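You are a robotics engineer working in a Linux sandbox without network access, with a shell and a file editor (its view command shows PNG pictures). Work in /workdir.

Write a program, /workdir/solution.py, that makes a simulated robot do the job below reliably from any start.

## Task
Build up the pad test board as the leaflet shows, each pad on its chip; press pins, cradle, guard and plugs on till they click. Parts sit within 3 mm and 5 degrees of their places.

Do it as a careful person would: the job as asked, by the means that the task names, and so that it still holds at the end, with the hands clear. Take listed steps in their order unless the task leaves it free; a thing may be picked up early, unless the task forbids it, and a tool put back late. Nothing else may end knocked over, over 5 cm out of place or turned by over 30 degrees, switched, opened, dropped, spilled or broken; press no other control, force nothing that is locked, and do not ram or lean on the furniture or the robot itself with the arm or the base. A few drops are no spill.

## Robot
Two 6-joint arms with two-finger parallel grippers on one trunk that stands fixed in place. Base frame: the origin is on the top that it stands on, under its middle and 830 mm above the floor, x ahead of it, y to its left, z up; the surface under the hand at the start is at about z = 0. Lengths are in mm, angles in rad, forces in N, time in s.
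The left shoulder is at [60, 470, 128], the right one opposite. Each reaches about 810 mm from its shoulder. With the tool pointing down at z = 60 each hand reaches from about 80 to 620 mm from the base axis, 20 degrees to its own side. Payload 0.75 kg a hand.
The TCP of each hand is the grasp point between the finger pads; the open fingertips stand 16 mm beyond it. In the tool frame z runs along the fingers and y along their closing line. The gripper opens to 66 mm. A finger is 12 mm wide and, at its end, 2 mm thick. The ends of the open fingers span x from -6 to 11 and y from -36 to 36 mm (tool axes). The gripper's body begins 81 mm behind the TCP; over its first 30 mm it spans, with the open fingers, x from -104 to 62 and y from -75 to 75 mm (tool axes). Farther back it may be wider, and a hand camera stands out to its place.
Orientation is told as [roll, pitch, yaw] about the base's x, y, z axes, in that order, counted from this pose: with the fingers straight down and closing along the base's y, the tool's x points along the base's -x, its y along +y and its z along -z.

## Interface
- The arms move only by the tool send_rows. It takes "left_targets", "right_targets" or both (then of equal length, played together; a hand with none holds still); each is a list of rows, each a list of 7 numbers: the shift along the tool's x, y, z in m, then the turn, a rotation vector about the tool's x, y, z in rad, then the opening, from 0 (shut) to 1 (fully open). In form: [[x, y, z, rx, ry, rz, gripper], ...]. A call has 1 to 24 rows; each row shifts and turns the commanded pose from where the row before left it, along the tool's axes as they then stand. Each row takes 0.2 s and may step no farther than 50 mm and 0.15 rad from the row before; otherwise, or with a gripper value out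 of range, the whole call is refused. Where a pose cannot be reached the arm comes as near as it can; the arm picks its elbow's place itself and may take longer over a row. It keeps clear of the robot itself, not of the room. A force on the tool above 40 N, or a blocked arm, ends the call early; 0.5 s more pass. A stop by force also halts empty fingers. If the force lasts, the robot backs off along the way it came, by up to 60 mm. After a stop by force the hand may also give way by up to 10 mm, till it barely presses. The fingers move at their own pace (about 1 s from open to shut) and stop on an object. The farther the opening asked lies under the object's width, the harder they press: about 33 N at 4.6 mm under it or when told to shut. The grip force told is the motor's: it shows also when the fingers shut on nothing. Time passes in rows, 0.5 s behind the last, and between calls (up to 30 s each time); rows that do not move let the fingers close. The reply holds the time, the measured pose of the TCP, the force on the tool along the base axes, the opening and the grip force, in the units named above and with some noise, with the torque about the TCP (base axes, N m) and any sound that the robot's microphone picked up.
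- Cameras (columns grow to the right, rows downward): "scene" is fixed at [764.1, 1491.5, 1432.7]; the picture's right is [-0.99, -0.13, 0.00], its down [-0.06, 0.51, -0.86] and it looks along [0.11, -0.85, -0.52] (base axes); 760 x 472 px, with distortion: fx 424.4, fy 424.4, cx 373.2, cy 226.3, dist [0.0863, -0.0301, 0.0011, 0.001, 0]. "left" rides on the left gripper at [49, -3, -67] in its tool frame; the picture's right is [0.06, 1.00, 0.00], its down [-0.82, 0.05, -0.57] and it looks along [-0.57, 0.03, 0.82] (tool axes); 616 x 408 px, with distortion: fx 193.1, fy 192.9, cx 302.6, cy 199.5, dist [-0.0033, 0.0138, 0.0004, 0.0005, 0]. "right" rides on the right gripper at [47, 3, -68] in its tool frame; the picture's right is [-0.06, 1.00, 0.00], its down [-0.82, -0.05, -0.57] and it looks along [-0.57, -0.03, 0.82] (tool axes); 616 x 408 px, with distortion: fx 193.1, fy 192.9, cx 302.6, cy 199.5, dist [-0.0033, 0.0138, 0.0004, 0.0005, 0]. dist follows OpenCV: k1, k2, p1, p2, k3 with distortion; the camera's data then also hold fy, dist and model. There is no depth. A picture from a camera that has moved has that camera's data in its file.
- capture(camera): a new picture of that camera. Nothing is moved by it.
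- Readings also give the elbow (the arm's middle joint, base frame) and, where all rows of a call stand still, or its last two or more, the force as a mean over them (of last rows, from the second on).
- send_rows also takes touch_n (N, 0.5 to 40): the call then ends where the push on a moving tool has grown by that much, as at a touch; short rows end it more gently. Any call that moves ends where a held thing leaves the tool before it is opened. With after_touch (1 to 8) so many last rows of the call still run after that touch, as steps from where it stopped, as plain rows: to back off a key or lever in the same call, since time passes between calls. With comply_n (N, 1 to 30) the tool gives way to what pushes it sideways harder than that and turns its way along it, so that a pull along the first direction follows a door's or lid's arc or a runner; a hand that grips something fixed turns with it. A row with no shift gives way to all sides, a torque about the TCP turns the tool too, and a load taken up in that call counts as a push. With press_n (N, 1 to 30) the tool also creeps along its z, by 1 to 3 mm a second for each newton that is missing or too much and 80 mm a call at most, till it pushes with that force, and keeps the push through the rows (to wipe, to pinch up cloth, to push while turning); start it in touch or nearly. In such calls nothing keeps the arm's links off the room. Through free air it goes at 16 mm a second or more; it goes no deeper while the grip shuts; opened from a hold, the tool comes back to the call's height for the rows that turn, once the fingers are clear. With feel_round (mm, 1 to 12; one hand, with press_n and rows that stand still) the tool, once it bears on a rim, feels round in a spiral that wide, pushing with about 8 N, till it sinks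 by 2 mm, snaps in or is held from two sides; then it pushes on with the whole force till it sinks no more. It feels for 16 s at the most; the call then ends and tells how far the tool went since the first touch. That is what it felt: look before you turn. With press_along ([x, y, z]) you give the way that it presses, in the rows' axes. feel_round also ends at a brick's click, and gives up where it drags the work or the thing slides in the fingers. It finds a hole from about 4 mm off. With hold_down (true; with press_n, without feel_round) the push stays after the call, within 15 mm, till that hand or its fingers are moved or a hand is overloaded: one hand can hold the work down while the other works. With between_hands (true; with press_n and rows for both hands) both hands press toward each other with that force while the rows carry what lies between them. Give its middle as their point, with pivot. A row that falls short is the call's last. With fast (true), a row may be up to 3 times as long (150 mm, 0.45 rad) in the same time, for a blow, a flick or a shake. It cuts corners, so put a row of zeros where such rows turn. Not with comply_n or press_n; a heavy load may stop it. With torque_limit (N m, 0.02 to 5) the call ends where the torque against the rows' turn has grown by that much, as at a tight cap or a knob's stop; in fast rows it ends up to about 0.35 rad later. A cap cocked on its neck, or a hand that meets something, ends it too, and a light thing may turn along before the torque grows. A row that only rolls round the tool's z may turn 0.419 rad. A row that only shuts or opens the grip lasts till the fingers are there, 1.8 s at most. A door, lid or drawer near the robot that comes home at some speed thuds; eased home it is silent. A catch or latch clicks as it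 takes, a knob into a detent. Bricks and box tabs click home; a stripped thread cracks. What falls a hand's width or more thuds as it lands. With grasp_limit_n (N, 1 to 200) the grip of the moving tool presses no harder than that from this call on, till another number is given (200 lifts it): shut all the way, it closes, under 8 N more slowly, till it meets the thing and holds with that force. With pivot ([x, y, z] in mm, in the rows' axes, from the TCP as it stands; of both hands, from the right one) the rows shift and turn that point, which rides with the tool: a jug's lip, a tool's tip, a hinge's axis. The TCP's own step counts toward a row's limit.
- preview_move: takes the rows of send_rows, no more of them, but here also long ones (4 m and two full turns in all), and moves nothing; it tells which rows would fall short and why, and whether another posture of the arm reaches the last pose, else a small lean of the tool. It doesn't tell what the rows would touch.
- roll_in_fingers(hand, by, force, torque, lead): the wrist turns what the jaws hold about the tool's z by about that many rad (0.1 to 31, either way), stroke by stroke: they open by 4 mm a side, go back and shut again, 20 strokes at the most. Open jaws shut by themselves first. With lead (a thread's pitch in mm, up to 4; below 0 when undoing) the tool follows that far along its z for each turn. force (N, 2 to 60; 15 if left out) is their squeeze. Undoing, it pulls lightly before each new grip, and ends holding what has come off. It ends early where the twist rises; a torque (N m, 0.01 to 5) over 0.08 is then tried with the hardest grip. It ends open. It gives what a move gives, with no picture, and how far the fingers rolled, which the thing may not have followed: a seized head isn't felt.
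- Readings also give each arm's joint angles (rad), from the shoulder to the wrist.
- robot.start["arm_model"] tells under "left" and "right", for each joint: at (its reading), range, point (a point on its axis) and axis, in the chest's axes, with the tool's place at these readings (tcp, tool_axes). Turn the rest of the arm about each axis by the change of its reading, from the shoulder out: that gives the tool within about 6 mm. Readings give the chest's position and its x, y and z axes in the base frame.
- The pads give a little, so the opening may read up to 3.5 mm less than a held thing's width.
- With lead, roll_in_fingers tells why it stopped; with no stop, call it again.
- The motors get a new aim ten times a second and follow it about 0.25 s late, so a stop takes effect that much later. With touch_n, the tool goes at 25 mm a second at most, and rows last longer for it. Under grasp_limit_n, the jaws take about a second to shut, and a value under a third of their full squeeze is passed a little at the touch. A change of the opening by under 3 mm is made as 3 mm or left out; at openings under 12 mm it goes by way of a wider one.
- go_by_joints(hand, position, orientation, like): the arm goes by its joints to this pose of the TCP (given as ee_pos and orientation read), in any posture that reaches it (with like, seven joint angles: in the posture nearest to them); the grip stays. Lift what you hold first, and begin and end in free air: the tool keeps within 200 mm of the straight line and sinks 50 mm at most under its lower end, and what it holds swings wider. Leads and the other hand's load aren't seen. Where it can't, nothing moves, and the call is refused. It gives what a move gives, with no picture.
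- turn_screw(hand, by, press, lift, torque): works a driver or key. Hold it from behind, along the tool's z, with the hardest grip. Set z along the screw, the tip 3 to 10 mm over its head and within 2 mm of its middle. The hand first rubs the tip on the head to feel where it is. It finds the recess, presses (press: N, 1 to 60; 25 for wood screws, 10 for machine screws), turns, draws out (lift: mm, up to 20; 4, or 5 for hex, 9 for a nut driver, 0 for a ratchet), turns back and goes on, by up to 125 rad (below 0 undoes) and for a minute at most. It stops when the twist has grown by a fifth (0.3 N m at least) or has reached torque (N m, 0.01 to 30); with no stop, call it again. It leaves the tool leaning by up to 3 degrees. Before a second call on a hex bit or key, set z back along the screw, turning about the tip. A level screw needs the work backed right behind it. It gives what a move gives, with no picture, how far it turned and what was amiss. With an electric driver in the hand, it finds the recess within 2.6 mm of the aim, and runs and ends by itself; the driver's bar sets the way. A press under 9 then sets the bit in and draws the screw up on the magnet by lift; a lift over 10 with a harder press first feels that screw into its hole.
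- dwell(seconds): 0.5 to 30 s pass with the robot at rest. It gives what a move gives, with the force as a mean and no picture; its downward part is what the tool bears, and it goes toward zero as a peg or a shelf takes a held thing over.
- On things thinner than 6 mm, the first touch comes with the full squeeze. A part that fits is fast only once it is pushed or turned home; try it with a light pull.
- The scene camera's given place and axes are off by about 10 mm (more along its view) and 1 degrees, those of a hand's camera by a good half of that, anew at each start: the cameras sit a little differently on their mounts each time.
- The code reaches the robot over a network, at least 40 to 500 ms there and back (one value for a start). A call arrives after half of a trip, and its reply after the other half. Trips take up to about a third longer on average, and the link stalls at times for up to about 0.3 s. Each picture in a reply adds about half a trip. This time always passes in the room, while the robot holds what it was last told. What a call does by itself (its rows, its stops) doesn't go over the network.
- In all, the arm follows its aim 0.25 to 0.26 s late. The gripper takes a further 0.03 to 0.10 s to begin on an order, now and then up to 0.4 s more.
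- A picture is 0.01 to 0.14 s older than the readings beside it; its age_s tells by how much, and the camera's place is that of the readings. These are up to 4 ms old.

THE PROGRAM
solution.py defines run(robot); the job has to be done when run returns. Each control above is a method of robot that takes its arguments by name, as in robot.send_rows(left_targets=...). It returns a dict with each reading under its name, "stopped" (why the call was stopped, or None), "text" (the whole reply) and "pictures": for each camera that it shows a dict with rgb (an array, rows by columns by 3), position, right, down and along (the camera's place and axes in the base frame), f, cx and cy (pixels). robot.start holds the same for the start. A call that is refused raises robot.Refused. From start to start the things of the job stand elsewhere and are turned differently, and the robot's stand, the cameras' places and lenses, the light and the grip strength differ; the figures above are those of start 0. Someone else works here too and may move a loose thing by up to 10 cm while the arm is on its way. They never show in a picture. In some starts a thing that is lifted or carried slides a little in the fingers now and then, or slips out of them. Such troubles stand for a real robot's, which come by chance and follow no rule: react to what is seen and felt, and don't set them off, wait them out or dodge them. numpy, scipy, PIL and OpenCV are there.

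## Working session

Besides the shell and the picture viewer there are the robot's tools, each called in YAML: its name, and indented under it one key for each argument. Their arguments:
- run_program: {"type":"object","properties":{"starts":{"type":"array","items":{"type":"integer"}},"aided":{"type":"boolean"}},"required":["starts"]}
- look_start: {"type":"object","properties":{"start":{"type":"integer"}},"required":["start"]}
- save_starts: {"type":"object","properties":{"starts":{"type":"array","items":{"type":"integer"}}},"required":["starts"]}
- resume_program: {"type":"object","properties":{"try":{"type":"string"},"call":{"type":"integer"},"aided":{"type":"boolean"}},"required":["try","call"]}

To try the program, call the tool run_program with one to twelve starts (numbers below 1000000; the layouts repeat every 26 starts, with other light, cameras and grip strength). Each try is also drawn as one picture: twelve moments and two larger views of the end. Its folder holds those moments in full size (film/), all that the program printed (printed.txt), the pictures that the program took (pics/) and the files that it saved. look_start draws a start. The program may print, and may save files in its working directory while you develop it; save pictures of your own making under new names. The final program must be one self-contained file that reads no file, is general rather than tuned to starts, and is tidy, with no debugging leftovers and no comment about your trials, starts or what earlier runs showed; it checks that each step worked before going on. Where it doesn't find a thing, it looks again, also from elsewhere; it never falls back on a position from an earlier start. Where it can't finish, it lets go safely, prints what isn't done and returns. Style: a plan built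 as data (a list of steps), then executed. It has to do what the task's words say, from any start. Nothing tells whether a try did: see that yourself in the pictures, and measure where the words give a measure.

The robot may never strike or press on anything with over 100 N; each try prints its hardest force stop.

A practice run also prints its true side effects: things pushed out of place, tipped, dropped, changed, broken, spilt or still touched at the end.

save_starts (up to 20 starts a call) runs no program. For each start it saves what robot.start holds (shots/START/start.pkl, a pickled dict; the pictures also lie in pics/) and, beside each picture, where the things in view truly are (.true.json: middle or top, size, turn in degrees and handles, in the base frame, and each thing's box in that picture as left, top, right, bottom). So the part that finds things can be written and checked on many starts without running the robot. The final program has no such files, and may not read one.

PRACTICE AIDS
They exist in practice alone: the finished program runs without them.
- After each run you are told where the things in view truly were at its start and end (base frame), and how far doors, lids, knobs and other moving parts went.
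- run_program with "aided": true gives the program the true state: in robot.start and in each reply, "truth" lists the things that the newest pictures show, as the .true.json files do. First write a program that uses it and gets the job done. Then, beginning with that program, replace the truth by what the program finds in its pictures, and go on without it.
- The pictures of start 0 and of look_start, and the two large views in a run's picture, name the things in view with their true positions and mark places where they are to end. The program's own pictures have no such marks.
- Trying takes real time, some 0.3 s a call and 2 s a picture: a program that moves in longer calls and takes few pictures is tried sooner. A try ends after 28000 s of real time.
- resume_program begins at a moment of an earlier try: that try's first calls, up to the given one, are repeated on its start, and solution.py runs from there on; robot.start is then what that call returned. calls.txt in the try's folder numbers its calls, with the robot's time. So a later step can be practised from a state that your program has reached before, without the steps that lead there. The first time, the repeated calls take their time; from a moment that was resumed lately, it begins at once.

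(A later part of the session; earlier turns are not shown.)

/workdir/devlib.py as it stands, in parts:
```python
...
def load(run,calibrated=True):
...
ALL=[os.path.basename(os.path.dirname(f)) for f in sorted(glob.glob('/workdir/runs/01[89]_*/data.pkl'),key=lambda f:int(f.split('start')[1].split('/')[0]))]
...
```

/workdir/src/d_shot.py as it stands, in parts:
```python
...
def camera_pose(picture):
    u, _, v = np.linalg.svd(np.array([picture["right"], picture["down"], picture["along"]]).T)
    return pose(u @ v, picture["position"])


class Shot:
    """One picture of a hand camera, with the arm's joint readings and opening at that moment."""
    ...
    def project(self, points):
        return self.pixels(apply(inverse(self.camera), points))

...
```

```bash
cd /workdir && cat src/j_scene.py src/k_grasp.py x/s1.py
```

```text
# ---------------------------------------------------------------- finding things

class Unfinished(Exception):
    """Something went wrong; its text tells what."""


WORKSPACE = np.array([(-80, -620), (900, 620)])


def paper_share(shots, where):
    """How much of the leaflet's sheet, if it stood there, is brighter than most of each picture."""
    spots = lattice((-190, 190, 7), (0.1, 0.9, 5))
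    spots = apply(where, np.c_[spots[:, 0], 153 * spots[:, 1] - 96, 262 * spots[:, 1] + 2])
    bright = []
    for shot in shots:
        pixels = shot.project(spots)
        values = shot.sample(shot.smooth, pixels).mean(1)[shot.shows(pixels)]
        bright.extend(values > np.median(shot.smooth[::8, ::8].mean(2)[shot.free[::8, ::8]]))
    return np.mean(bright or 0)


def paint_seen(shots, kind, where):
    """How well the pictures show a part's paint at each group of its spots, and not at its foils."""
    def level(points):
        values = [colour_match(kind.paint, shot.sample(shot.smooth, pixels)[None])[0][shot.shows(pixels)]
                  for shot in shots for pixels in [shot.project(apply(where, points))]]
        return np.concatenate(values).mean() if any(map(len, values)) else np.nan

    if not kind.paint:
        return 1.0
    return np.nan_to_num(np.min([level(group) for group in kind.spots]) - sum(map(level, kind.foils)))


class Scene(Bench):
    """The bench, and what the pictures tell about the things on it."""

    def __init__(self, arms):
        super().__init__(arms)
        self.rng = np.random.default_rng(0)
        self.things = [Thing(POST, np.eye(4))] + [Thing(FOOT, shift(*arm.told.stand[:2, 3])) for arm in arms]
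        self.board = None

    def screen(self, shots, *but):
        """Tell the pictures which things stand in the view."""
        for shot in shots:
            shot.blockers = [(thing.kind.shape, thing.pose) for thing in self.things if thing not in but]
        return shots

    def find_board(self, shots):
        """Find the board in pictures whose cameras are only roughly known; True if both arms saw it."""
        board = Thing(BOARD, None)
        sightings = [sight(shot, board, guesses, 14, self.rng) for shot in shots if (guesses := green_patches(shot))]
        sightings = [each for each in sightings if each]
        if not sightings:
            return False
        poses = np.array([shot.camera @ seen for shot, _, seen, _ in sightings])
        agree = (norm(poses[:, None, :2, 3] - poses[:, :2, 3], axis=2) < 130) & (poses[:, :2, 0] @ poses[:, :2, 0].T > 0.8)
        board.pose = poses[agree.sum(1).argmax()]
        sightings = [each for each, good in zip(sightings, agree[agree.sum(1).argmax()]) if good]
        self.things = [thing for thing in self.things if thing is not self.board] + [board]
        self.board = board
        adjust(self.arms, sightings)
        return len({shot.arm for shot, _, _, _ in sightings}) == len(self.arms)

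    def calibrate(self, shots, doubts):
        """Refine the arms' models on the board and the trays, which lie within doubt mm of where they seem."""
        for doubt in doubts:
            for shot in shots:
                shot.refresh()
            sightings = [sight(self.screen([shot], thing)[0], thing, [thing.pose], doubt, self.rng)
                         for thing in self.of(BOARD, SINK_TRAY, FAN_TRAY) for shot in shots
                         if self.share_seen(shot, thing) > 0.4]
            if any(sightings):
                adjust(self.arms, [each for each in sightings if each])
        for shot in shots:
            shot.refresh()

    def share_seen(self, shot, thing):
        """How much of a thing's outline the picture shows from near enough."""
        line = shot.camera[:3, 3] - thing.centre
        if norm(line) > 650 or line[2] < 0.45 * norm(line):
            return 0
        whole = thing.kind.sketch.outline(apply(inverse(thing.pose), shot.camera[:3, 3]))[0]
        return len(self.screen([shot], thing)[0].outline(thing.kind.sketch, thing.pose)[0]) / len(whole)

    def find_furniture(self, shots):
        """Find the leaflet, the signs and the trays."""
        self.things = self.of(POST, FOOT, BOARD)
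        wide = PlanView(shots, (-250, -780), (920, 780), 5, self)
        self.things += [Thing(SIGN, where) for score, where in wide.suggest(SIGN, (), 1, 0) if score > 0.25]
        self.pick_out(shots, wide, LEAFLET, 14)
        close = PlanView(shots, *WORKSPACE, 3.5, self)
        for kind in (SINK_TRAY, FAN_TRAY):
            self.pick_out(shots, close, kind, 4)

    def pick_out(self, shots, plan, kind, count):
        """Add the likeliest of the places for a large thing that stands on the top."""
        sigma, candidates = spread((15, 12, 0.01), (0.01, 0.01, 3)), []
        self.screen(shots)
        for score, where in plan.suggest(kind, (), count, 30):
            if all(norm(where[:2, 3] - thing.pose[:2, 3]) > 130 for thing in self.things):
                for slide in (0, -25, 25):
                    fit = fit_shape(shots, kind.sketch, where @ shift(slide), sigma, (10, 7, 5, 3))
                    paper = paper_share(shots, fit.pose) - 0.7 if kind is LEAFLET else 0
                    candidates.append((fit.score * min(1, fit.count / 100) + score + paper / 2, fit.pose))
        score, where = max(candidates, key=lambda pair: pair[0], default=(0, None))
        if score > 0.55:
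            self.things.append(Thing(kind, where))

    def leanings(self, kind, guess, eye):
        """Poses of a lying rod that look like the guess from eye, with either end on or off a tray."""
        if not kind.round or abs(guess[2, 2]) > 0.9:
            return [guess]
        ends = apply(guess, [(0, 0, 0), (0, 0, kind.size[2] - 7)])
        poses = []
        for rise in ((0, 0), (10, -3)):
            tip, head = ends + (eye - ends) * (rise / (eye - ends)[:, 2])[:, None]
            axis = unit(head - tip)
            across = unit(np.cross(axis, -UP))
            poses.append(pose(np.c_[np.cross(across, axis), across, axis], head - axis * (kind.size[2] - 7)))
        return poses

    def merit(self, shots, kind, fit):
        """How sure it is, from 0 to 1, that a loose part lies where the fit puts it."""
        points = apply(fit.pose, kind.skin)
        afloat = abs((points[:, 2] - self.level(points)).min()) - 4 * kind.rise
        framed = max(shot.shows(shot.project(points)).mean() for shot in shots)
        return (fit.score * min(1, fit.count / 30) * ramp(afloat, 30, 5) * ramp(framed, 0.4, 0.85)
                * ramp(paint_seen(shots, kind, fit.pose), -0.2, 0.33))

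    def recognise(self, shots, kind, around, reach, but=()):
        """The merits and poses, best first, of the parts of a kind that close pictures show around a place."""
        others = [thing for thing in self.things if thing not in but]
        reach += max(kind.size) / 2
        plan = PlanView(self.screen(shots, *but), around[:2] - reach, around[:2] + reach, 1 + max(kind.size) / 120, self)
        eye = np.mean([shot.camera[:3, 3] for shot in shots], 0)
        sigma = spread(4, (14, 14, 0.01) if kind.round else 5)
        fits = [best_fit(shots, kind, self.leanings(kind, guess, eye), sigma, self.rng, 1 if kind.round else 2, 12)
                for _, guess in plan.suggest(kind, others, 12 if kind.round else 3, 9, 15)]
        return distinct([(self.merit(shots, kind, fit), fit.pose) for fit in fits], [kind.head], 0.8 * kind.width, 4)


# ---------------------------------------------------------------- choosing grasps

Move = namedtuple("Move", "cost arm hold opening pick place goal")


def upright(kind, where):
    """The same pose, with a lying rod rolled so that its y axis is level."""
    axis = where[:3, 2]
    if not kind.round or abs(axis[2]) > 0.95:
        return where
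    across = unit(np.cross(UP, axis))
    return pose(np.c_[np.cross(across, axis), across, axis], where[:3, 3])


def reach_costs(bench, arm, kind, where, openings, wanted, but):
    """For each hold of a thing at this pose: the cost of the best way to take it, its joint angles and opening."""
    lying = kind.round and abs(where[2, 2]) < 0.95
    tools = upright(kind, where) @ (kind.turns[::12] if lying else kind.turns) @ np.array(
        [hold.pose for hold in kind.holds])[:, None]
    q, reach = arm.link.solve(tools)
    cost = (np.square(ramp(np.minimum(q - LOWEST, HIGHEST - q), 0.3, 0)).sum(-1) + ramp(reach, 560, REACH)
            + 0.1 * np.square(q[..., 3]) + 0.02 * np.square(q[..., 5]) + (1 + tools[..., 2, 2]))
    cost[~(within_reach(q, reach) & (tools[..., 2, 2] < -0.45) & wanted[:, None])] = np.inf
    cost = cost[..., None] + 0.6 * np.arange(len(openings))
    index = np.nonzero(np.isfinite(cost[..., 0]))
    loose = [thing.kind is LEAFLET for thing in bench.things if thing not in but]
    for rank, opening in enumerate(openings if len(index[0]) else []):
        room = np.minimum(*(bench.room(arm, each, opening, but) for each in (
            q[index], at_height(arm.link, q[index], tools[index][:, 2, 3] + 20))))
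        room[:, 0] += 2.5
        room[:, 2:][:, loose] = room[:, 2:][:, loose] / 5 + 1
        cost[(*index, rank)] += np.where(room.min(1) < -2, np.inf, 2 * np.square(np.maximum(1 - room / 3, 0)).sum(1))
    rows = np.arange(len(cost))
    turns, ranks = np.unravel_index(cost.reshape(len(cost), -1).argmin(1), cost.shape[1:])
    return cost[rows, turns, ranks], q[rows, turns], np.array(openings)[ranks]


def pick_costs(bench, arm, kind, where, but=()):
    openings = [min(kind.width + extra, OPEN) for extra in (12, 6)]
    cost, q, opening = reach_costs(bench, arm, kind, where, openings, np.ones(len(kind.holds), bool), but)
    return cost + [hold.cost for hold in kind.holds], q, opening


def place_costs(bench, arm, thing, where, wanted):
    return reach_costs(bench, arm, thing.kind, where, [thing.kind.width + 6], wanted, [thing])


def cheapest(arm, thing, picks, places, goal):
    total = picks[0] + places[0]
    k = total.argmin()
    return Move(total[k], arm, thing.kind.holds[k], picks[2][k], picks[1][k], places[1][k], goal)


def free_spots(bench, thing, rng, count):
    """Poses in which a thing could lie well clear of all others."""
    kind, spots = thing.kind, []
    points = np.c_[rng.uniform((60, -420), (760, 420), (600, 2)), np.zeros(600)]
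    around = points[:, None] + lattice((-1, 1, 3), (-1, 1, 3), (0, 0, 1)) * (max(kind.size) / 2 + 12)
    levels = bench.level(around)
    good = (np.ptp(levels, axis=1) == 0) & (norm(points[:, :2] - bench.board.pose[:2, 3], axis=1) < 330)
    good &= bench.on_top(around).all(1)
    for other in bench.things:
        if other is not thing:
            good &= gaps(other.kind.solids, other.pose, around, np.zeros(9)) > 22
    for point, level in list(zip(points[good], levels[good, 0]))[:count]:
        spots.append(flat(*point[:2], level, rng.uniform(-np.pi, np.pi)) @ kind.rests[0])
    return spots


def choose_move(bench, thing, seat, rng, arms):
    """The best way to bring a thing to its seat, or else to a spot from where that is easy."""
    kind = thing.kind
    final = np.array([hold.final for hold in kind.holds])
    picks = {arm: pick_costs(bench, arm, kind, thing.pose) for arm in arms}
    seats = {arm: place_costs(bench, arm, thing, seat, final) for arm in bench.arms}
    best = min((cheapest(arm, thing, picks[arm], seats[arm], seat) for arm in arms), key=lambda move: move.cost)
    detour = 3.0
    for spot in free_spots(bench, thing, rng, 40) if best.cost > 2 * detour else []:
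        onward = min((pick_costs(bench, arm, kind, spot, [thing])[0] + seats[arm][0]).min() for arm in bench.arms)
        for arm in arms if onward + detour < best.cost else []:
            move = cheapest(arm, thing, picks[arm], place_costs(bench, arm, thing, spot, np.isfinite(picks[arm][0])), spot)
            if move.cost + onward / 2 + detour < best.cost:
                best = move._replace(cost=move.cost + onward / 2 + detour)
    return best


import pickle
np.set_printoptions(linewidth=200,suppress=True,precision=2)
SURVEY=[(-5,300,320,5,20),(40,270,330,0,-30),(90,250,330,0,-20),(72,440,310,5,30),(58,500,310,20,-10),(40,440,310,5,-40),(35,570,310,35,0),(18,480,310,15,40),(10,570,310,35,-10),(-5,450,310,10,-30)]
def survey_pose(a,az,rad,z,tilt,yaw):
    return shift(*a.link.stand[:2,3])@turn('z',az*DEG*a.link.side)@shift(rad,0,z)@turn('y',-tilt*DEG)@turn('z',yaw*DEG*a.link.side)@pose(DOWNWARD)
def run(robot):
    arms=[Arm(robot,h) for h in('left','right')]; bench=Bench(arms); rng=np.random.default_rng(0); LOG=[]; T=[t for t in robot.start['truth'] if 'size' in t]; S=[]
    cap=robot.capture
    class R:
        def __getattr__(s,k): return getattr(robot,k)
        def capture(s,**k):
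            r=cap(**k); s.last=r
            for t in r.get('truth') or []:
                if 'size' in t and not any(u['name']==t['name'] and norm(np.subtract(u['centre'],t['centre']))<6 for u in T): T.append(t)
            return r
    r=R()
    for a in arms: a.robot=r
    def look(a,tag):
        s=a.look(); p=dict(r.last['pictures'][a.name]); p['rgb']=cv2.imencode('.png',p['rgb'])[1]; LOG.append(dict(tag=tag,hand=a.name,q=s.q,opening=s.opening,picture=p,truth=r.last.get('truth'))); return s
    def go(a,q,rest=1):
        w=bench.route(a,q)
        if w is None: print('NOROUTE'); return False
        ok=a.follow(w,rest)
        if not ok: print('CUT',a.name,a.tool[:3,3],a.reply['text'].split('\n')[0][:150],a.reply['stopped'])
        return ok
    park=lambda a:go(a,a.link.solve(survey_pose(a,*SURVEY[0]))[0])
    bench.things.append(Thing(POST,np.eye(4)))
    try:
        for a in arms: a.follow(np.linspace(a.q,at_height(a.link,a.q,max(320,a.tool[2,3])),6)[1:],0)
        def sweep(a,v):
            q=a.link.solve(survey_pose(a,*v))[0]; n=int(np.abs(q-a.q).max()/.1)+2
            if not a.follow(at_height(a.link,np.linspace(a.q,q,n+1)[1:],v[2]),1): print('CUT',v,a.reply['text'][:200])
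        for a in arms: sweep(a,SURVEY[0])
        for a in arms:
            a.grip(20); F=[look(a,'fingers')]; a.grip(66)
            for k,v in enumerate(SURVEY):
                if k: sweep(a,v)
                s=look(a,'survey')
                if k==0: F.append(s)
            if not find_lens(a,F): print('LENS')
            sweep(a,SURVEY[0])
        for t in T:
            if t['name'] in('test board leaflet','table sign'): bench.things.append(Thing(LEAFLET if 'leaf' in t['name'] else SIGN,flat(*t['centre'][:2],0,t['yaw']*DEG)))
        bench.things+=[Thing(Kind('x',Shape,(1400,1400,60)),shift(800,0,0))]; t=[t for t in T if t['name']=='pad test board'][0]; B=flat(*t['centre'][:2],0,t['yaw']*DEG)
        for a in arms:
            for k in range(8):
                q,steep=bench.views(a,B[:3,3],rng.uniform(230,340),rng,50,bench.things[-1:])
                if not len(q): q,steep=bench.views(a,B[:3,3],400,rng,60,bench.things[-1:])
                if not len(q): print('noview'); continue
                go(a,q[0]); s=look(a,'board'); best=fit_shape([s],BOARD.sketch,B,spread(20,5),(10,8,6,4,3,2,1.5))
                for j in range(150):
                    if best.score>.6: break
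                    g=s.camera@from_twist(rng.normal(size=6)*spread(5,2.5))@inverse(s.camera)@B
                    f=fit_shape([s],BOARD.sketch,g,spread(20,5),(10,8,6,4,3,2,1.5))
                    if f.score>best.score and f.count>100: best=f
                f=fit_shape([s],BOARD.shape,best.pose,spread(20,5),(3,2,1.5,1.5))
                if f.score>.55: S.append((s,inverse(s.camera)@f.pose,whitening(f.information,.5,.25))); adjust(arms,S,B)
            park(a)
        B=adjust(arms,S,B); print(len(S),B[:2,3]-t['centre'][:2])
        bench.things[-1]=Thing(Kind('x',Shape,(1400,1400,38)),shift(800,0,0)); low=bench.things[-1:]
        for a in arms:
            for t in sorted(T,key=lambda t:t['centre'][0]):
                c=np.array(t['centre'],float)
                if t['name'] in('test board leaflet','table sign','pad test board') or (c[1]>0)!=(a.name=='left') or norm(c[:2])>1000: continue
                d=260 if 'board' in t['name'] else 190 if t['size'][0]>60 else 160
                q,steep=bench.views(a,c,d,rng,45,low)
                if not len(q): q,steep=bench.views(a,c,d+70,rng,60,low)
                if not len(q): print('noview',t['name']); continue
                k=np.argmin(np.abs(q-a.q).max(1)*.1-steep); 
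                if not go(a,q[k]): continue
                look(a,t['name']); LOG[-1]['at']=c
                for side in(40,-40):
                    q2,d2=a.link.solve(a.tool@shift(0,side,0))
                    if within_reach(q2,d2) and bench.room(a,q2,OPEN).min()>12: a.follow([q2]); look(a,t['name']+' 2'); LOG[-1]['at']=c; break
            park(a)
    finally:
        pickle.dump(dict(start=robot.start,log=LOG,truth=T,B=B,cal=[(a.link.__dict__,a.lens,a.lens_fit) for a in arms]),open('data.pkl','wb'))
```

```bash
cd /workdir && cat devlib.py p7.py p1.py p3.py show.py
```

```text
import glob,os
_src=''.join(open(f).read() for f in sorted(glob.glob('/workdir/src/*.py')))
exec(compile(_src,'SRC','exec'))
import pickle
from dev import zoom,save,pics,camT
def draw(shot,items,sc=3,box=None,grid=0):
    px=[shot.project(apply(w,shot.outline(s,w)[0])) for s,w in items]
    if box is None:
        a=np.vstack(px); 
        if len(a)==0: a=np.array([[0,0],[616,408]])
        box=(max(0,int(a[:,0].min())-15),max(0,int(a[:,1].min())-15),min(616,int(a[:,0].max())+15),min(408,int(a[:,1].max())+15))
    o=zoom(shot.rgb,box,sc,grid)
    for p in px:
        for u,v in p: cv2.circle(o,(int(((u-box[0]+.5)*sc-.5)*8),int(((v-box[1]+.5)*sc-.5)*8)),8,(255,0,255),-1,cv2.LINE_AA,3)
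    return o
def fit_params(make,par,free,views,reaches=(4,3,2,1.5,1.5),sigma=None,verbose=True):
    """views: list of [shot,pose]; joint fit of params and per-view poses"""
    par=dict(par)
    for reach in reaches:
        base=make(par); alts=[make({**par,k:par[k]+1e-3}) for k in free]
        J=[];O=[];W=[]; n=len(free)+6*len(views)
        for i,(shot,w) in enumerate(views):
            tc=inverse(shot.camera)@w; eye=inverse(tc)[:3,3]
            pts,tan=base.edges(eye); ok=~base.hides(eye,pts)&shot.shows(shot.pixels(apply(tc,pts)))
            px,nr=shot.normals(tc,pts[ok],tan[ok]); off,st=shot.crossings(px,nr,reach)
            j=np.zeros((ok.sum(),n))
            for k,a in enumerate(alts):
                q=a.edges(eye)[0]
                if len(q)!=len(pts): continue
                j[:,k]=((shot.pixels(apply(tc,q[ok]))-px)*nr).sum(1)/1e-3
            for k,s in enumerate(np.eye(6)*1e-4): j[:,len(free)+6*i+k]=((shot.pixels(apply(tc@from_twist(s),pts[ok]))-px)*nr).sum(1)/1e-4
            J.append(j);O.append(off);W.append(np.clip((st-.015)/.05,0,1))
        J=np.vstack(J);O=np.concatenate(O);W=np.concatenate(W); x=np.zeros(n)
        D=np.diag(np.r_[np.ones(len(free))*.3,np.tile(1/np.square(spread(30,10) if sigma is None else sigma),len(views))])
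        for s in(1,.6,.4,.3,.3):
            w=W/(1+((O-J@x)/max(s*reach,.5))**2)**2; H=J.T@(J*w[:,None])+D; x=np.linalg.solve(H,J.T@(w*O))
        for k,name in enumerate(free): par[name]+=x[k]
        for i,v in enumerate(views): v[1]=v[1]@from_twist(x[len(free)+6*i:][:6])
    sd=np.sqrt(np.diag(np.linalg.inv(H)))*.5
    if verbose: print(' '.join(f'{k}={par[k]:.2f}({sd[i]:.2f})' for i,k in enumerate(free)), 'score',(W*np.exp(-.5*((O-J@x)/.7)**2)).mean())
    return par
def unpack(d):
    s=Shot.__new__(Shot); s.__dict__.update(d); s.smooth=cv2.GaussianBlur(s.rgb.astype(np.float32),(0,0),.6); s.blockers=[]; return s
def crop(s,P,half,size=300,gamma=.6,upright=True):
    """virtual camera aimed at P, upright"""
    C=s.camera[:3,3]; z=unit(np.array(P)-C); x=unit(np.cross(z,UP)); y=np.cross(z,x); g=np.linspace(-half,half,size)
    X=np.array(P)+g[None,:,None]*x+g[:,None,None]*y
    o=cv2.remap(s.rgb,s.project(X).astype(np.float32),None,cv2.INTER_CUBIC)
    return (255*(o/255.)**gamma).astype(np.uint8)
np.set_printoptions(linewidth=200,suppress=True,precision=2)
class _R: pass
def load(run,calibrated=True):
    d=pickle.load(open(glob.glob(f'/workdir/runs/{run}/data.pkl')[-1],'rb')); r=_R(); r.start=d['start']
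    arms={h:Arm(r,h) for h in('left','right')}
    for a,(l,lens,lf) in zip(arms.values(),d['cal']):
        a.lens_fit=lf; a.lens=lf[0]
        if calibrated: a.link.__dict__.update(l); a.lens=lens
    shots=[]
    for l in d['log']:
        a=arms[l['hand']]; a.opening=l['opening']; p=dict(l['picture']); p['rgb']=cv2.imdecode(p['rgb'],1)
        s=Shot(p,a,l['q']); s.tag=l['tag']; s.at=l.get('at'); s.truth=l['truth']; shots.append(s)
    d['truth']=[t for t in d['truth'] if 'size' in t]; d['arms']=list(arms.values()); d['shots']=shots; d['robot']=r
    return d
def true(d,name): return [t for t in d['truth'] if t['name']==name]
def ortho(s,W,z,half,res=1,grid=20):
    g=np.arange(-half,half,res); X=np.stack([*np.meshgrid(g,-g),np.full((len(g),)*2,z)],-1); px=s.project(apply(W,X))
    o=cv2.remap(s.rgb,px.astype(np.float32),None,cv2.INTER_CUBIC); o[~s.shows(px,0)]//=3
    if grid:
        for v in np.arange(-(half//grid)*grid,half,grid):
            p=int((v+half)/res); cv2.line(o,(p,0),(p,6),(255,255,0)); cv2.line(o,(0,p),(6,p),(255,255,0))
            if v%(2*grid)==0: cv2.putText(o,str(int(v)),(p-10,18),0,.35,(255,255,0)); cv2.putText(o,str(int(-v)),(8,p+4),0,.35,(255,255,0))
    return o
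ALL=[os.path.basename(os.path.dirname(f)) for f in sorted(glob.glob('/workdir/runs/01[89]_*/data.pkl'),key=lambda f:int(f.split('start')[1].split('/')[0]))]
KINDS={k.name:k for k in list(globals().values()) if isinstance(k,Kind)}
def scene(r):
    d=load(r); things,cal=pickle.load(open('/workdir/v/big.pkl','rb'))[r]; sc=Scene(d['arms'])
    for a,(l,lens,lf) in zip(sc.arms,cal): a.link.__dict__.update(l); a.lens=lens; a.q=np.array([-0.09,-0.22,1.48,0,1.78,-0.35])
    for s in d['shots']: s.refresh()
    sc.things+=[Thing(KINDS[n],w) for n,w in things if n!='camera post']; sc.board=sc.of(BOARD)[0]; return d,sc
from devlib import *
from multiprocessing import Pool
import time
cv2.setNumThreads(1)
O=pickle.load(open('v/close.pkl','rb')); Z={(z[0],z[1]):z for z in pickle.load(open('v/pins.pkl','rb'))}
Bench.on_top=lambda s,p:np.ones(p.shape[:-1],bool)
SEATS=[('blue pad',-36,12,25.6),('pink pad',0,12,27.6),('yellow pad',36,12,23.6),('heat sink',0,12,31.6),('pin',-66,-6,22.6),('pin',66,-6,22.6),('pin',-66,30,22.6),('pin',66,30,22.6),('cradle',0,12,49.6),('fan',-22,12,64.6),('fan',22,12,64.6),('guard',0,12,72.6),('red plug',-40,-39,21.7),('white plug',0,-39,21.7),('orange plug',40,-39,21.7)]
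def world(r):
    d,sc=scene(r); seen=set()
    for o in sorted([o for o in O if o['run']==r],key=lambda o:-max([x['m'] for x in o['res'] if norm(x['err'])<14],default=0)):
        if o['i'] in seen: continue
        seen.add(o['i']); k=KINDS[o['kind']]; g=[x for x in o['res'] if norm(x['err'])<14]
        w=Z[r,o['i']][2] if (r,o['i']) in Z else g[0]['pose'] if g else shift(*o['t']['centre'])@shift(z=-21)
        w=w.copy(); w[2,3]+=o['t']['centre'][2]-apply(w,k.middle)[2]
        if o['t']['tilt']==0: w=flat(*apply(w,k.middle)[:2],o['t']['centre'][2]-k.middle[2],heading(w))
        sc.things.append(Thing(k,w))
    for a in sc.arms: a.q=a.link.solve(shift(*a.link.stand[:2,3])@turn('z',-5*DEG*a.link.side)@shift(300,0,320)@pose(DOWNWARD))[0]
    return d,sc
def aside(sc):
    L=sc.of(LEAFLET)[0]; a=min(sc.arms,key=lambda a:norm(a.link.stand[:2,3]-L.pose[:2,3])); c=a.link.stand[:2,3]
    if norm(L.pose[:2,3]-c)<400: L.pose=shift(*c,0)@turn("z",-125*DEG*a.link.side)@shift(*-c,0)@L.pose
def one(r):
    d,sc=world(r); aside(sc); t0=time.time(); done=[]; o=r[9:].ljust(3); rng=np.random.default_rng(0)
    for n,x,y,z in SEATS:
        c=[t for t in sc.of(KINDS[n]) if t not in done]; seat=sc.board.pose@shift(x,y,z)
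        if not c: o+=' none'; continue
        t=c[0]; m=choose_move(sc,t,seat,rng,sc.arms); o+=f' {m.arm.name[0]}{m.cost:.0f}'
        if np.isinf(m.cost): o+=f'[{n} pick {[round(pick_costs(sc,a,t.kind,t.pose)[0].min(),1) for a in sc.arms]} seat {[round(place_costs(sc,a,t,seat,np.array([h.final for h in t.kind.holds]))[0].min(),1) for a in sc.arms]}]'.replace('np.float64','')
        elif m.goal is not seat: t.pose=m.goal; m=choose_move(sc,t,seat,rng,sc.arms); o+=f'>{m.arm.name[0]}{m.cost:.0f}'+('' if m.goal is seat else '>')
        t.pose=seat; done.append(t)
    print(o,f'{time.time()-t0:.0f}s',flush=True)
if __name__=='__main__': Pool(2).map(one,ALL,1)
from devlib import *
import time,sys
from multiprocessing import Pool
cv2.setNumThreads(1)
NM={BOARD:'pad test board',LEAFLET:'test board leaflet',SIGN:'table sign',SINK_TRAY:'heat sink board',FAN_TRAY:'fan board'}
def rep(d,sc):
    o=''
    for k in NM:
        th=sc.of(k); tr=true(d,NM[k])
        o+=f' {k.name[:2]}'+('-' if not th else '?' if not tr else f"{norm(th[0].pose[:2,3]-tr[0]['centre'][:2]):.0f}")+(f'({sc.scores[k][0]*100:.0f})' if k in sc.scores else '')
    return o
def one(r):
    d=load(r,False); S=[s for s in d['shots'] if s.tag=='survey']; sc=Scene(d['arms']); t0=time.time(); line=r[9:]
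    ok=sc.find_board(S); line+='' if ok else ' ONEARM'
    sc.calibrate(S,(8,)); sc.find_furniture(S); line+=rep(d,sc)+f' {time.time()-t0:.0f}s |'
    S=[s for s in d['shots'] if s.tag in('survey','board','fan board','heat sink board')]
    sc.calibrate(S,(8,3)); sc.find_furniture(S); line+=rep(d,sc)+f' {time.time()-t0:.0f}s'
    print(line,flush=True)
    return r,([(t.kind.name,t.pose) for t in sc.things],[(a.link.__dict__,a.lens,a.lens_fit) for a in sc.arms])
if __name__=='__main__':
    pickle.dump(dict(Pool(2).map(one,ALL,1)),open('v/big.pkl','wb'))
from devlib import *
from multiprocessing import Pool
cv2.setNumThreads(1)
import time
TN={'heat sink':[SINK],'fan cradle':[CRADLE],'fan guard':[GUARD],'cooling fan':[FAN],'push pin':[PIN],'gap pad':[BLUE_PAD,PINK_PAD,YELLOW_PAD],'sensor plug':[RED_PLUG,WHITE_PLUG,ORANGE_PLUG]}
def one(r):
    d,sc=scene(r); t0=time.time(); out=[]; A=d['shots']
    sc.things+=[Thing(FOOT,shift(*a.link.stand[:2,3],0)) for a in sc.arms]; base=list(sc.things)
    for name,kinds in TN.items():
      found=[]
      for i,s in enumerate(A):
        if s.tag!=name: continue
        S=[s]+([A[i+1]] if i+1<len(A) and A[i+1].tag==name+' 2' else []); sc.screen(S)
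        t=[t for t in true(d,name) if norm(t['centre']-s.at)<1][0]
        for k in kinds:
            if 'pad' in name and k.size[2]!=t['size'][2]: continue
            if 'plug' in name and k is not WHITE_PLUG and paint_seen(S,k,shift(*s.at)@shift(z=-21))<.1 and i%3: continue
            res=[]
            for m,w in sc.recognise(S,k,s.at,70):
                f=Fit(w,m,0,0); g=w; c=apply(f.pose,k.middle)
                res.append(dict(m=m,paint=paint_seen(S,k,f.pose),score=f.score,count=f.count,pose=f.pose,guess=g,err=c-s.at,anyerr=min(norm(c-u['centre']) for u in true(d,name)),tilt=np.arccos(np.clip(f.pose[2,2],-1,1))/DEG))
            out.append(dict(run=r,name=name,kind=k.name,i=i,n=len(S),t=t,res=res))
            good=[x for x in res if norm(x['err'])<14]
            if good and 'plug' not in name and 'pin' not in name: found.append(Thing(k,max(good,key=lambda x:x['m'])['pose']))
      sc.things+=found
    print(r,f'{time.time()-t0:.0f}s',end=' ',flush=True)
    return out
if __name__=='__main__': pickle.dump(sum(Pool(2).map(one,ALL,1),[]),open('v/close.pkl','wb'))
import sys,cv2,numpy as np
# show.py out scale rot cols crop files...
out=sys.argv[1]; sc=float(sys.argv[2]); rot=int(sys.argv[3]); cols=int(sys.argv[4]); crop=sys.argv[5]
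ims=[]
for f in sys.argv[6:]:
    im=cv2.imread(f)
    if crop!='-':
        a,b,c,d=map(int,crop.split(',')); im=im[b:d,a:c]
    im=cv2.resize(im,None,fx=sc,fy=sc,interpolation=cv2.INTER_CUBIC)
    if rot: im=im[::-1,::-1].copy()
    cv2.putText(im,f.split('/')[-1][:-4],(5,18),0,0.6,(0,0,255),2)
    ims.append(im)
while len(ims)%cols: ims.append(ims[0]*0)
cv2.imwrite(out,np.vstack([np.hstack(ims[i:i+cols]) for i in range(0,len(ims),cols)]))
```

```bash
cd /workdir && cat x/base.py x/m4.py; ls runs; ls start0/pics; cat runs/018_start0/calls.txt | tail -5
```

```text
import pickle
np.set_printoptions(linewidth=200,suppress=True,precision=2)
BOARD=board_shape(3); BOARD6=board_shape(7)
def ok_q(a,T):
    q,d=a.link.solve(T); e,w,_,_=a.link.chain(q)
    return 230<d<592 and .3<q[4]<2.05 and abs(q[3])<1.7 and abs(q[5])<2.85 and q[1]<1.15 and max(T[0,3],w[0])<400
def goto(a,T,low=150):
    if a.tool[2,3]<low-10: a.line(shift(0,0,low-a.tool[2,3])@a.tool,rest=0)
    U=shift(0,0,max(0,low-T[2,3]))@T
    if not ok_q(a,U): U=T
    q=a.link.solve(U)[0]; n=int(np.abs(q-a.q).max()/.1)+2
    a.follow(np.linspace(a.q,q,n+1)[1:])
    if U is not T and T[2,3]<low: a.line(T)
    if a.reply['stopped'] or 'reach' in a.reply['text']: print('GOTO',a.reply['text'][:200])
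def park(a): goto(a,pose(DOWNWARD,(260,a.link.stand[1,3]*1.05,300)))
def view(a,P,dist,rng,tilt=45,zmin=90,near=None,wide=.25):
    for k in range(2000):
        R=(turn('z',rng.uniform(-np.pi,np.pi))@turn('y',rng.uniform(-tilt,tilt*.4)*DEG)@turn('x',rng.uniform(-.5,.5)*tilt*DEG))[:3,:3]@DOWNWARD
        d=R@unit(np.array([rng.uniform(-.2,.0),rng.uniform(-wide,wide),1]))
        T=pose(R,P-d*rng.uniform(*dist)-R@a.lens[:3,3])
        body=apply(T,[(x,y,-81) for x in(-104,62) for y in(-75,75)])
        if T[2,3]>zmin and body[:,2].min()>60 and ok_q(a,T) and norm(T[:2,3])>130: return T
def true(reply,name): return [t for t in reply['truth'] if t['name']==name]
def calibrate(robot,n=8):
    arms=[Arm(robot,h) for h in('left','right')]; rng=np.random.default_rng(0); S=[]
    t=true(robot.start,'pad test board')[0]; B=flat(*t['centre'][:2],0,t['yaw']*DEG)
    for a in arms: park(a)
    for a in arms:
        F=[a.look()]; a.grip(20); F.append(a.look()); a.grip(66); print(find_lens(a,F),a.lens[:3,3])
        for k in range(n):
            goto(a,view(a,B[:3,3],(200,330),rng,zmin=130,wide=.5)); s=a.look(); best=fit_shape([s],BOARD6,B,spread(20,5),(10,8,6,4,3,2,1.5))
            for j in range(150):
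                if best.score>.6: break
                g=s.camera@from_twist(rng.normal(size=6)*spread(5,2.5))@inverse(s.camera)@B
                f=fit_shape([s],BOARD6,g,spread(20,5),(10,8,6,4,3,2,1.5))
                if f.score>best.score and f.count>100: best=f
            f=fit_shape([s],BOARD,best.pose,spread(20,5),(3,2,1.5,1.5))
            if f.score>.55: S.append((s,inverse(s.camera)@f.pose,whitening(f.information,.5,.25))); adjust([b for b in arms if hasattr(b,'lens_fit')],S,B)
        park(a)
    B=adjust(arms,S,B); print(len(S),B[:3,3],heading(B)/DEG,[(a.link.tip,a.link.offsets/DEG) for a in arms])
    return arms,B
def pack(s,**k): return dict(rgb=s.rgb,camera=s.camera,free=s.free,focal=s.focal,centre=s.centre,distortion=s.distortion,tool=s.tool,opening=s.opening,hand=s.arm.name,**k)
SH={'pad4':(pad_shape(1.5,4),4),'pad6':(pad_shape(1.5,6),6),'pad8':(pad_shape(1.5,8),8),'heat sink':(sink_shape(2.5),30),'fan cradle':(cradle_shape(2),23),'fan guard':(guard_shape(2),15),'cooling fan':(fan_shape(2),20),'push pin':(pin_shape(1),42),'sensor plug':(plug_shape(1),32)}
TIP=np.array([3.5,0,16.4]); LOG=[]
def box_grasp(yaw,tilt,floor,top):
    R=(turn('z',yaw)@pose(DOWNWARD)@turn('y',tilt))[:3,:3]; C=np.array([0,0,(floor+top)/2])
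    low=floor+4.9*abs(np.sin(tilt)); tip=C+R[:,2]*(C[2]-low)/np.cos(tilt)
    return pose(R,tip-R@TIP)
def rod_grasp(tilt,centre,depth):
    R=(pose(DOWNWARD)@turn('y',tilt))[:3,:3]
    return pose(R,np.array([0,0,centre])+R[:,2]*depth-R@TIP)
def keep(s,tag,items=()): LOG.append(pack(s,name=tag,items=[(k,w) for k,w in items]))
def dump(): pickle.dump(LOG,open('views.pkl','wb'))
def seed(t,key):
    H=SH[key][1]; return flat(*t['centre'],t['yaw']*DEG),H
def best_fit(S,key,guesses,sigma,n=20):
    rng=np.random.default_rng(0); sh=SH[key][0]
    return max((fit_shape(S,sh,G,sigma,(5,3,2,1.5),G@from_twist(rng.normal(size=6)*sigma*.6*(k>0))) for G in guesses for k in range(n)),key=lambda f:f.score)
def two_looks(a,T,up=55,side=45):
    H=shift(0,0,up)@T; goto(a,shift(0,0,15)@H@shift(0,side,0),0); s1=a.look(); a.line(H); return [s1,a.look()]
def rep(a,tag,T=None): print(tag,f"t{a.reply['time']:.0f} o{a.opening} F",a.force.round().astype(int),*(() if T is None else ((a.tool[:3,3]-T[:3,3]).round(1),f"{norm(to_twist(inverse(a.tool)@T)[3:])/DEG:.1f}")),*[l for l in a.reply['text'].split('\n') if not l.startswith(('left_','right_','time','chest','left joints','right joints','stops so'))])
def take(a,key,W,G,width,**opt):
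    T=W@G; a.width=min(66,width+14); a.line(shift(0,0,16)@T,12); a.settle(shift(0,0,16)@T,1,2,4); a.line(T,6); a.settle(T,.8,.8,6); rep(a,'at',T)
    a.grip(0,**opt); rep(a,'shut',T); held=inverse(a.tool)@W; a.line(shift(0,0,50)@T,10); rep(a,'lift',T); s=a.look()
    if a.opening<width-4: return None
    f=fit_shape([s],SH[key][0],s.tool@held,spread(1.5,3),(4,3,2,1.5)); keep(s,'held '+key,[(key,f.pose)])
    print('held',key,round(f.score,2),f.count,to_twist(inverse(s.tool@held)@f.pose)/spread(1,1),a.opening)
    return inverse(s.tool)@f.pose
def see_board(a,B,blockers):
    s=a.look(); s.blockers=blockers(s); f=fit_shape([s],BOARD,B,spread(2,.5),(5,3,2,1.5)); print('board',round(f.score,2),f.count,to_twist(inverse(B)@f.pose)/spread(1,1)); keep(s,'board',[('board',f.pose)]); return f.pose,s
def store(arms,B,**k):
    pickle.dump(dict(arms=[{n:v for n,v in a.__dict__.items() if n not in('robot','reply','link','told')} for a in arms],links=[(a.link.__dict__,a.told.__dict__) for a in arms],B=B,**k),open('state.pkl','wb'))
def restore(robot,path):
    d=pickle.load(open(path,'rb')); arms=[]
    for v,(l,t) in zip(d['arms'],d['links']):
        a=Arm.__new__(Arm); a.__dict__.update(v); a.robot=robot; a.link=Linkage.__new__(Linkage); a.link.__dict__.update(l); a.told=Linkage.__new__(Linkage); a.told.__dict__.update(t); a.read(robot.dwell(seconds=.5)); a.aim=a.q+SAG; a.width=a.opening; arms.append(a)
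    return arms,d
def find_rod(a,key,tr,rng):
    H=SH[key][1]; C=np.array(tr['centre'])+(5,-3,1.5); S=[]
    T=view(a,C,(130,150),rng,tilt=15,zmin=65); a.width=66; goto(a,T,130); S.append(a.look()); a.line(T@shift(0,45,0)); S.append(a.look())
    f=best_fit(S,key,[flat(*C,k*np.pi/8)@turn('y',tr['tilt']*DEG)@shift(0,0,-H/2) for k in range(16)],spread(3,(6,6,.1)),5); keep(S[1],key,[(key,f.pose)])
    W=f.pose; z=W[:3,2]; y=unit(np.cross(z,UP)); W[:3,:3]=np.c_[np.cross(y,z),y,z]; print(key,round(f.score,2),apply(W,(0,0,H/2)),z); return W
def rod_plan(a,W,B,goal,centre,tilts,outward):
    best=None
    for tilt in tilts:
        for flip in(0,np.pi):
            G=turn('z',flip)@rod_grasp(tilt*DEG,centre,4.5)
            if (W@G)[2,2]>-.5 or not ok_q(a,W@G) or not ok_q(a,shift(0,0,50)@W@G): continue
            for yaw in np.arange(24)*15*DEG:
                P=goal@turn('z',yaw); T=B@P@G; back=-(P@G)[:3,2]
                if ok_q(a,T) and ok_q(a,shift(0,0,50)@T):
                    q=a.link.solve(T)[0]; c=-unit(back[:2])@outward+abs(q[3])*.3
                    if best is None or c<best[0]: best=(c,G,P,tilt)
        if best: break
    print('plan',best and (best[0],best[3])); return best
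def push(a,T,tag,**k):
    a.send([],k.pop('rows',6),press_along=(a.tool[:3,:3].T@-UP).tolist(),**k); rep(a,tag,T)
def box_job(a,B,tr,key,floor,width,goal,depth,force,yaws=(0,np.pi),off=(0,0),feel=False,placed=()):
    H=SH[key][1]; W=shift(3,-3,1)@seed(tr,key)[0]; G=box_grasp(0,0,floor,H); a.width=66
    gs=[W@shift(0,0,-H/2)] if tr['tilt']<3 else [W@pose(rotvec(np.array([np.cos(k),np.sin(k),0])*tr['tilt']*DEG))@shift(0,0,-H/2) for k in range(7)]
    k=min(yaws,key=lambda y:abs(a.link.solve(gs[0]@turn('z',y)@G)[0][5])); gs=[g@turn('z',k) for g in gs]
    goto(a,shift(0,0,70)@gs[0]@G); S=two_looks(a,gs[0]@G); f=best_fit(S,key,gs,spread((4,4,2),3),12); print(key,round(f.score,2),apply(f.pose,(0,0,H/2))-tr['centre']); W=f.pose; keep(S[1],key,[(key,W)])
    held=take(a,key,W,G,width)
    if held is None: a.grip(66); return box_job(a,B,tr,key,floor,width,goal,depth,force,yaws,off,feel,placed)
    goal=min((goal@turn('z',y) for y in(0,np.pi)),key=lambda g:abs(a.link.solve(B@g@G)[0][5]))
    goto(a,shift(0,0,depth+35)@B@goal@inverse(held)@shift(0,60,0),160); B1,s=see_board(a,B,lambda s:[(SH[key][0],s.tool@held)]+[(SH[k][0],B@w) for k,w in placed])
    T=B1@shift(*off)@goal@inverse(held); a.line(shift(0,0,depth+20)@T); a.line(shift(0,0,depth+3)@T,8); print(a.settle(shift(0,0,depth+3)@T,.4,point=held[:3,3])); T=B1@goal@inverse(held); rep(a,'over',T)
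    if feel: push(a,T,'feel',press_n=force,feel_round=3)
    else:
        push(a,T,'p3',press_n=3)
        for n in(8,14,20,26):
            if n<=force and 'heard' not in a.reply['text']: push(a,T,f'p{n}',press_n=n)
    a.grip(width+12); a.line(shift(0,0,60)@T,10); s=a.look(); f=fit_shape([s],SH[key][0],B1@goal,spread(2,2),(4,3,2,1.5)); print('after',round(f.score,2),to_twist(inverse(B1@goal)@f.pose)/spread(1,1)); keep(s,'after',[(key,f.pose)])
    return key,goal
def run(robot):
    arms,d=restore(robot,'/workdir/runs/012_start2/state.pkl'); L,a=arms; B=shift(0,0,1)@d['B']; T0=d['truth']; rng=np.random.default_rng(0)
    of=lambda k:[t for t in T0 if t['name']==k]; P=[('heat sink',shift(0,12,31.6))]
    try:
        P.append(box_job(a,B,of('fan cradle')[0],'fan cradle',8,57,shift(0,12,49.6),12,26,placed=P))
        for t,x,fl in zip(of('cooling fan'),(-22,22),(False,True)): P.append(box_job(a,B,t,'cooling fan',9.5,40,shift(x,12,64.6),8,8,(0,np.pi/2,np.pi,-np.pi/2),off=(1.2*fl,1.2*fl),feel=fl,placed=P))
        P.append(box_job(a,B,of('fan guard')[0],'fan guard',3,48,shift(0,12,72.6),12,26,placed=P))
        park(a)
    finally: dump()
002_start1
004_start2
005_start2
006_start0
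006_start1
007_start0
007_start1
007_start10
007_start11
007_start12
007_start2
007_start32
007_start4
007_start5
007_start7
007_start8
007_start9
008_start19
008_start2
008_start7
009_start2
009_start7
010_start2
010_start7
011_start2
012_start2
013_start2
014_start2
015_start2
016_start2
017_start13
017_start14
018_start0
018_start13
018_start14
018_start15
018_start17
018_start19
018_start20
018_start21
018_start23
018_start24
018_start25
018_start42
019_start1
019_start10
019_start11
019_start12
019_start2
019_start32
019_start4
019_start5
019_start7
019_start8
019_start9
020_start9
000_left.json
000_left.png
000_right.json
000_right.png
000_scene.json
000_scene.png
229 326.2 s capture
230 327.2 s send_rows
231 328.2 s dwell
232 328.3 s capture
233 333.3 s send_rows
```

View /workdir/start0/pics/000_scene.png

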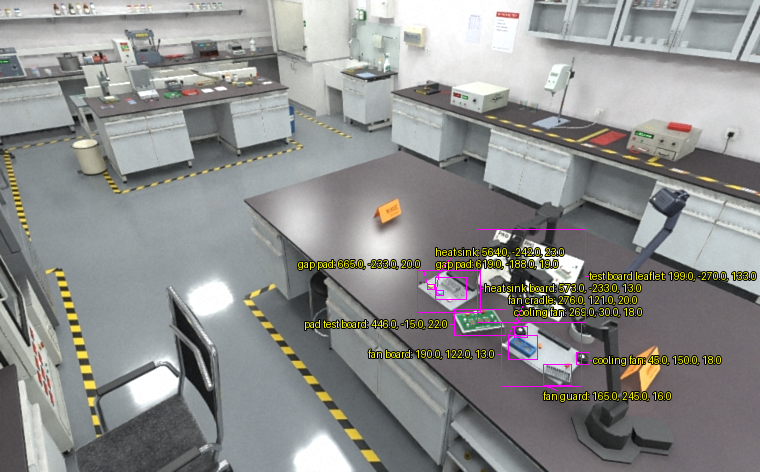

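```bash
cd /workdir && ls runs/018_start0 runs/018_start0/film; ls runs/018_start0/pics | head -5; ls runs/018_start0/pics | wc -l; du -sh runs; df -h . | tail -1; ls shots | tr '\n' ' '; cat > t.py <<'E'
from devlib import *
ims=[]
for r in ALL:
    d=pickle.load(open(f'runs/{r}/data.pkl','rb')); p=d['start']['pictures']['scene']; C=camera_pose(p)
    s=Shot.__new__(Shot); s.focal=np.array([p['f'],p.get('fy',p['f'])]); s.centre=np.array([p['cx'],p['cy']]); s.distortion=np.array(p['dist']); s.camera=C
    X=np.stack([*np.meshgrid(np.arange(1200,-1200,-10.),np.arange(1000,-600,-10.))[::-1],np.zeros((160,240))],-1)
    o=cv2.remap(np.ascontiguousarray(p['rgb']),s.project(X).astype(np.float32),None,cv2.INTER_LINEAR)
    for y in(470,-470): cv2.circle(o,(int((1200-y)/10),94),40,(255,0,255),1)
    cv2.putText(o,r[9:],(3,14),0,.5,(255,255,0),2); ims.append(o)
ims.append(ims[0]*0)
cv2.imwrite('v/a.png',np.vstack([np.hstack(ims[i:i+6]) for i in range(0,24,6)])[...,::-1])
E
python t.py
```

```text
runs/018_start0:
calls.txt
data.pkl
film
film.png
pics
printed.txt
solution.py

runs/018_start0/film:
00_0s.png
01_19s.png
02_38s.png
03_68s.png
04_87s.png
05_107s.png
06_130s.png
07_158s.png
08_194s.png
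09_244s.png
10_288s.png
11_333s.png
000_left.json
000_left.png
000_right.json
000_right.png
000_scene.json
148
2.2G	runs
/dev/vda        252G  3.7G   78G   5% /
0 1 10 11 12 13 14 15 17 19 2 20 21 23 24 25 26 27 32 4 42 5 7 8 9 
```

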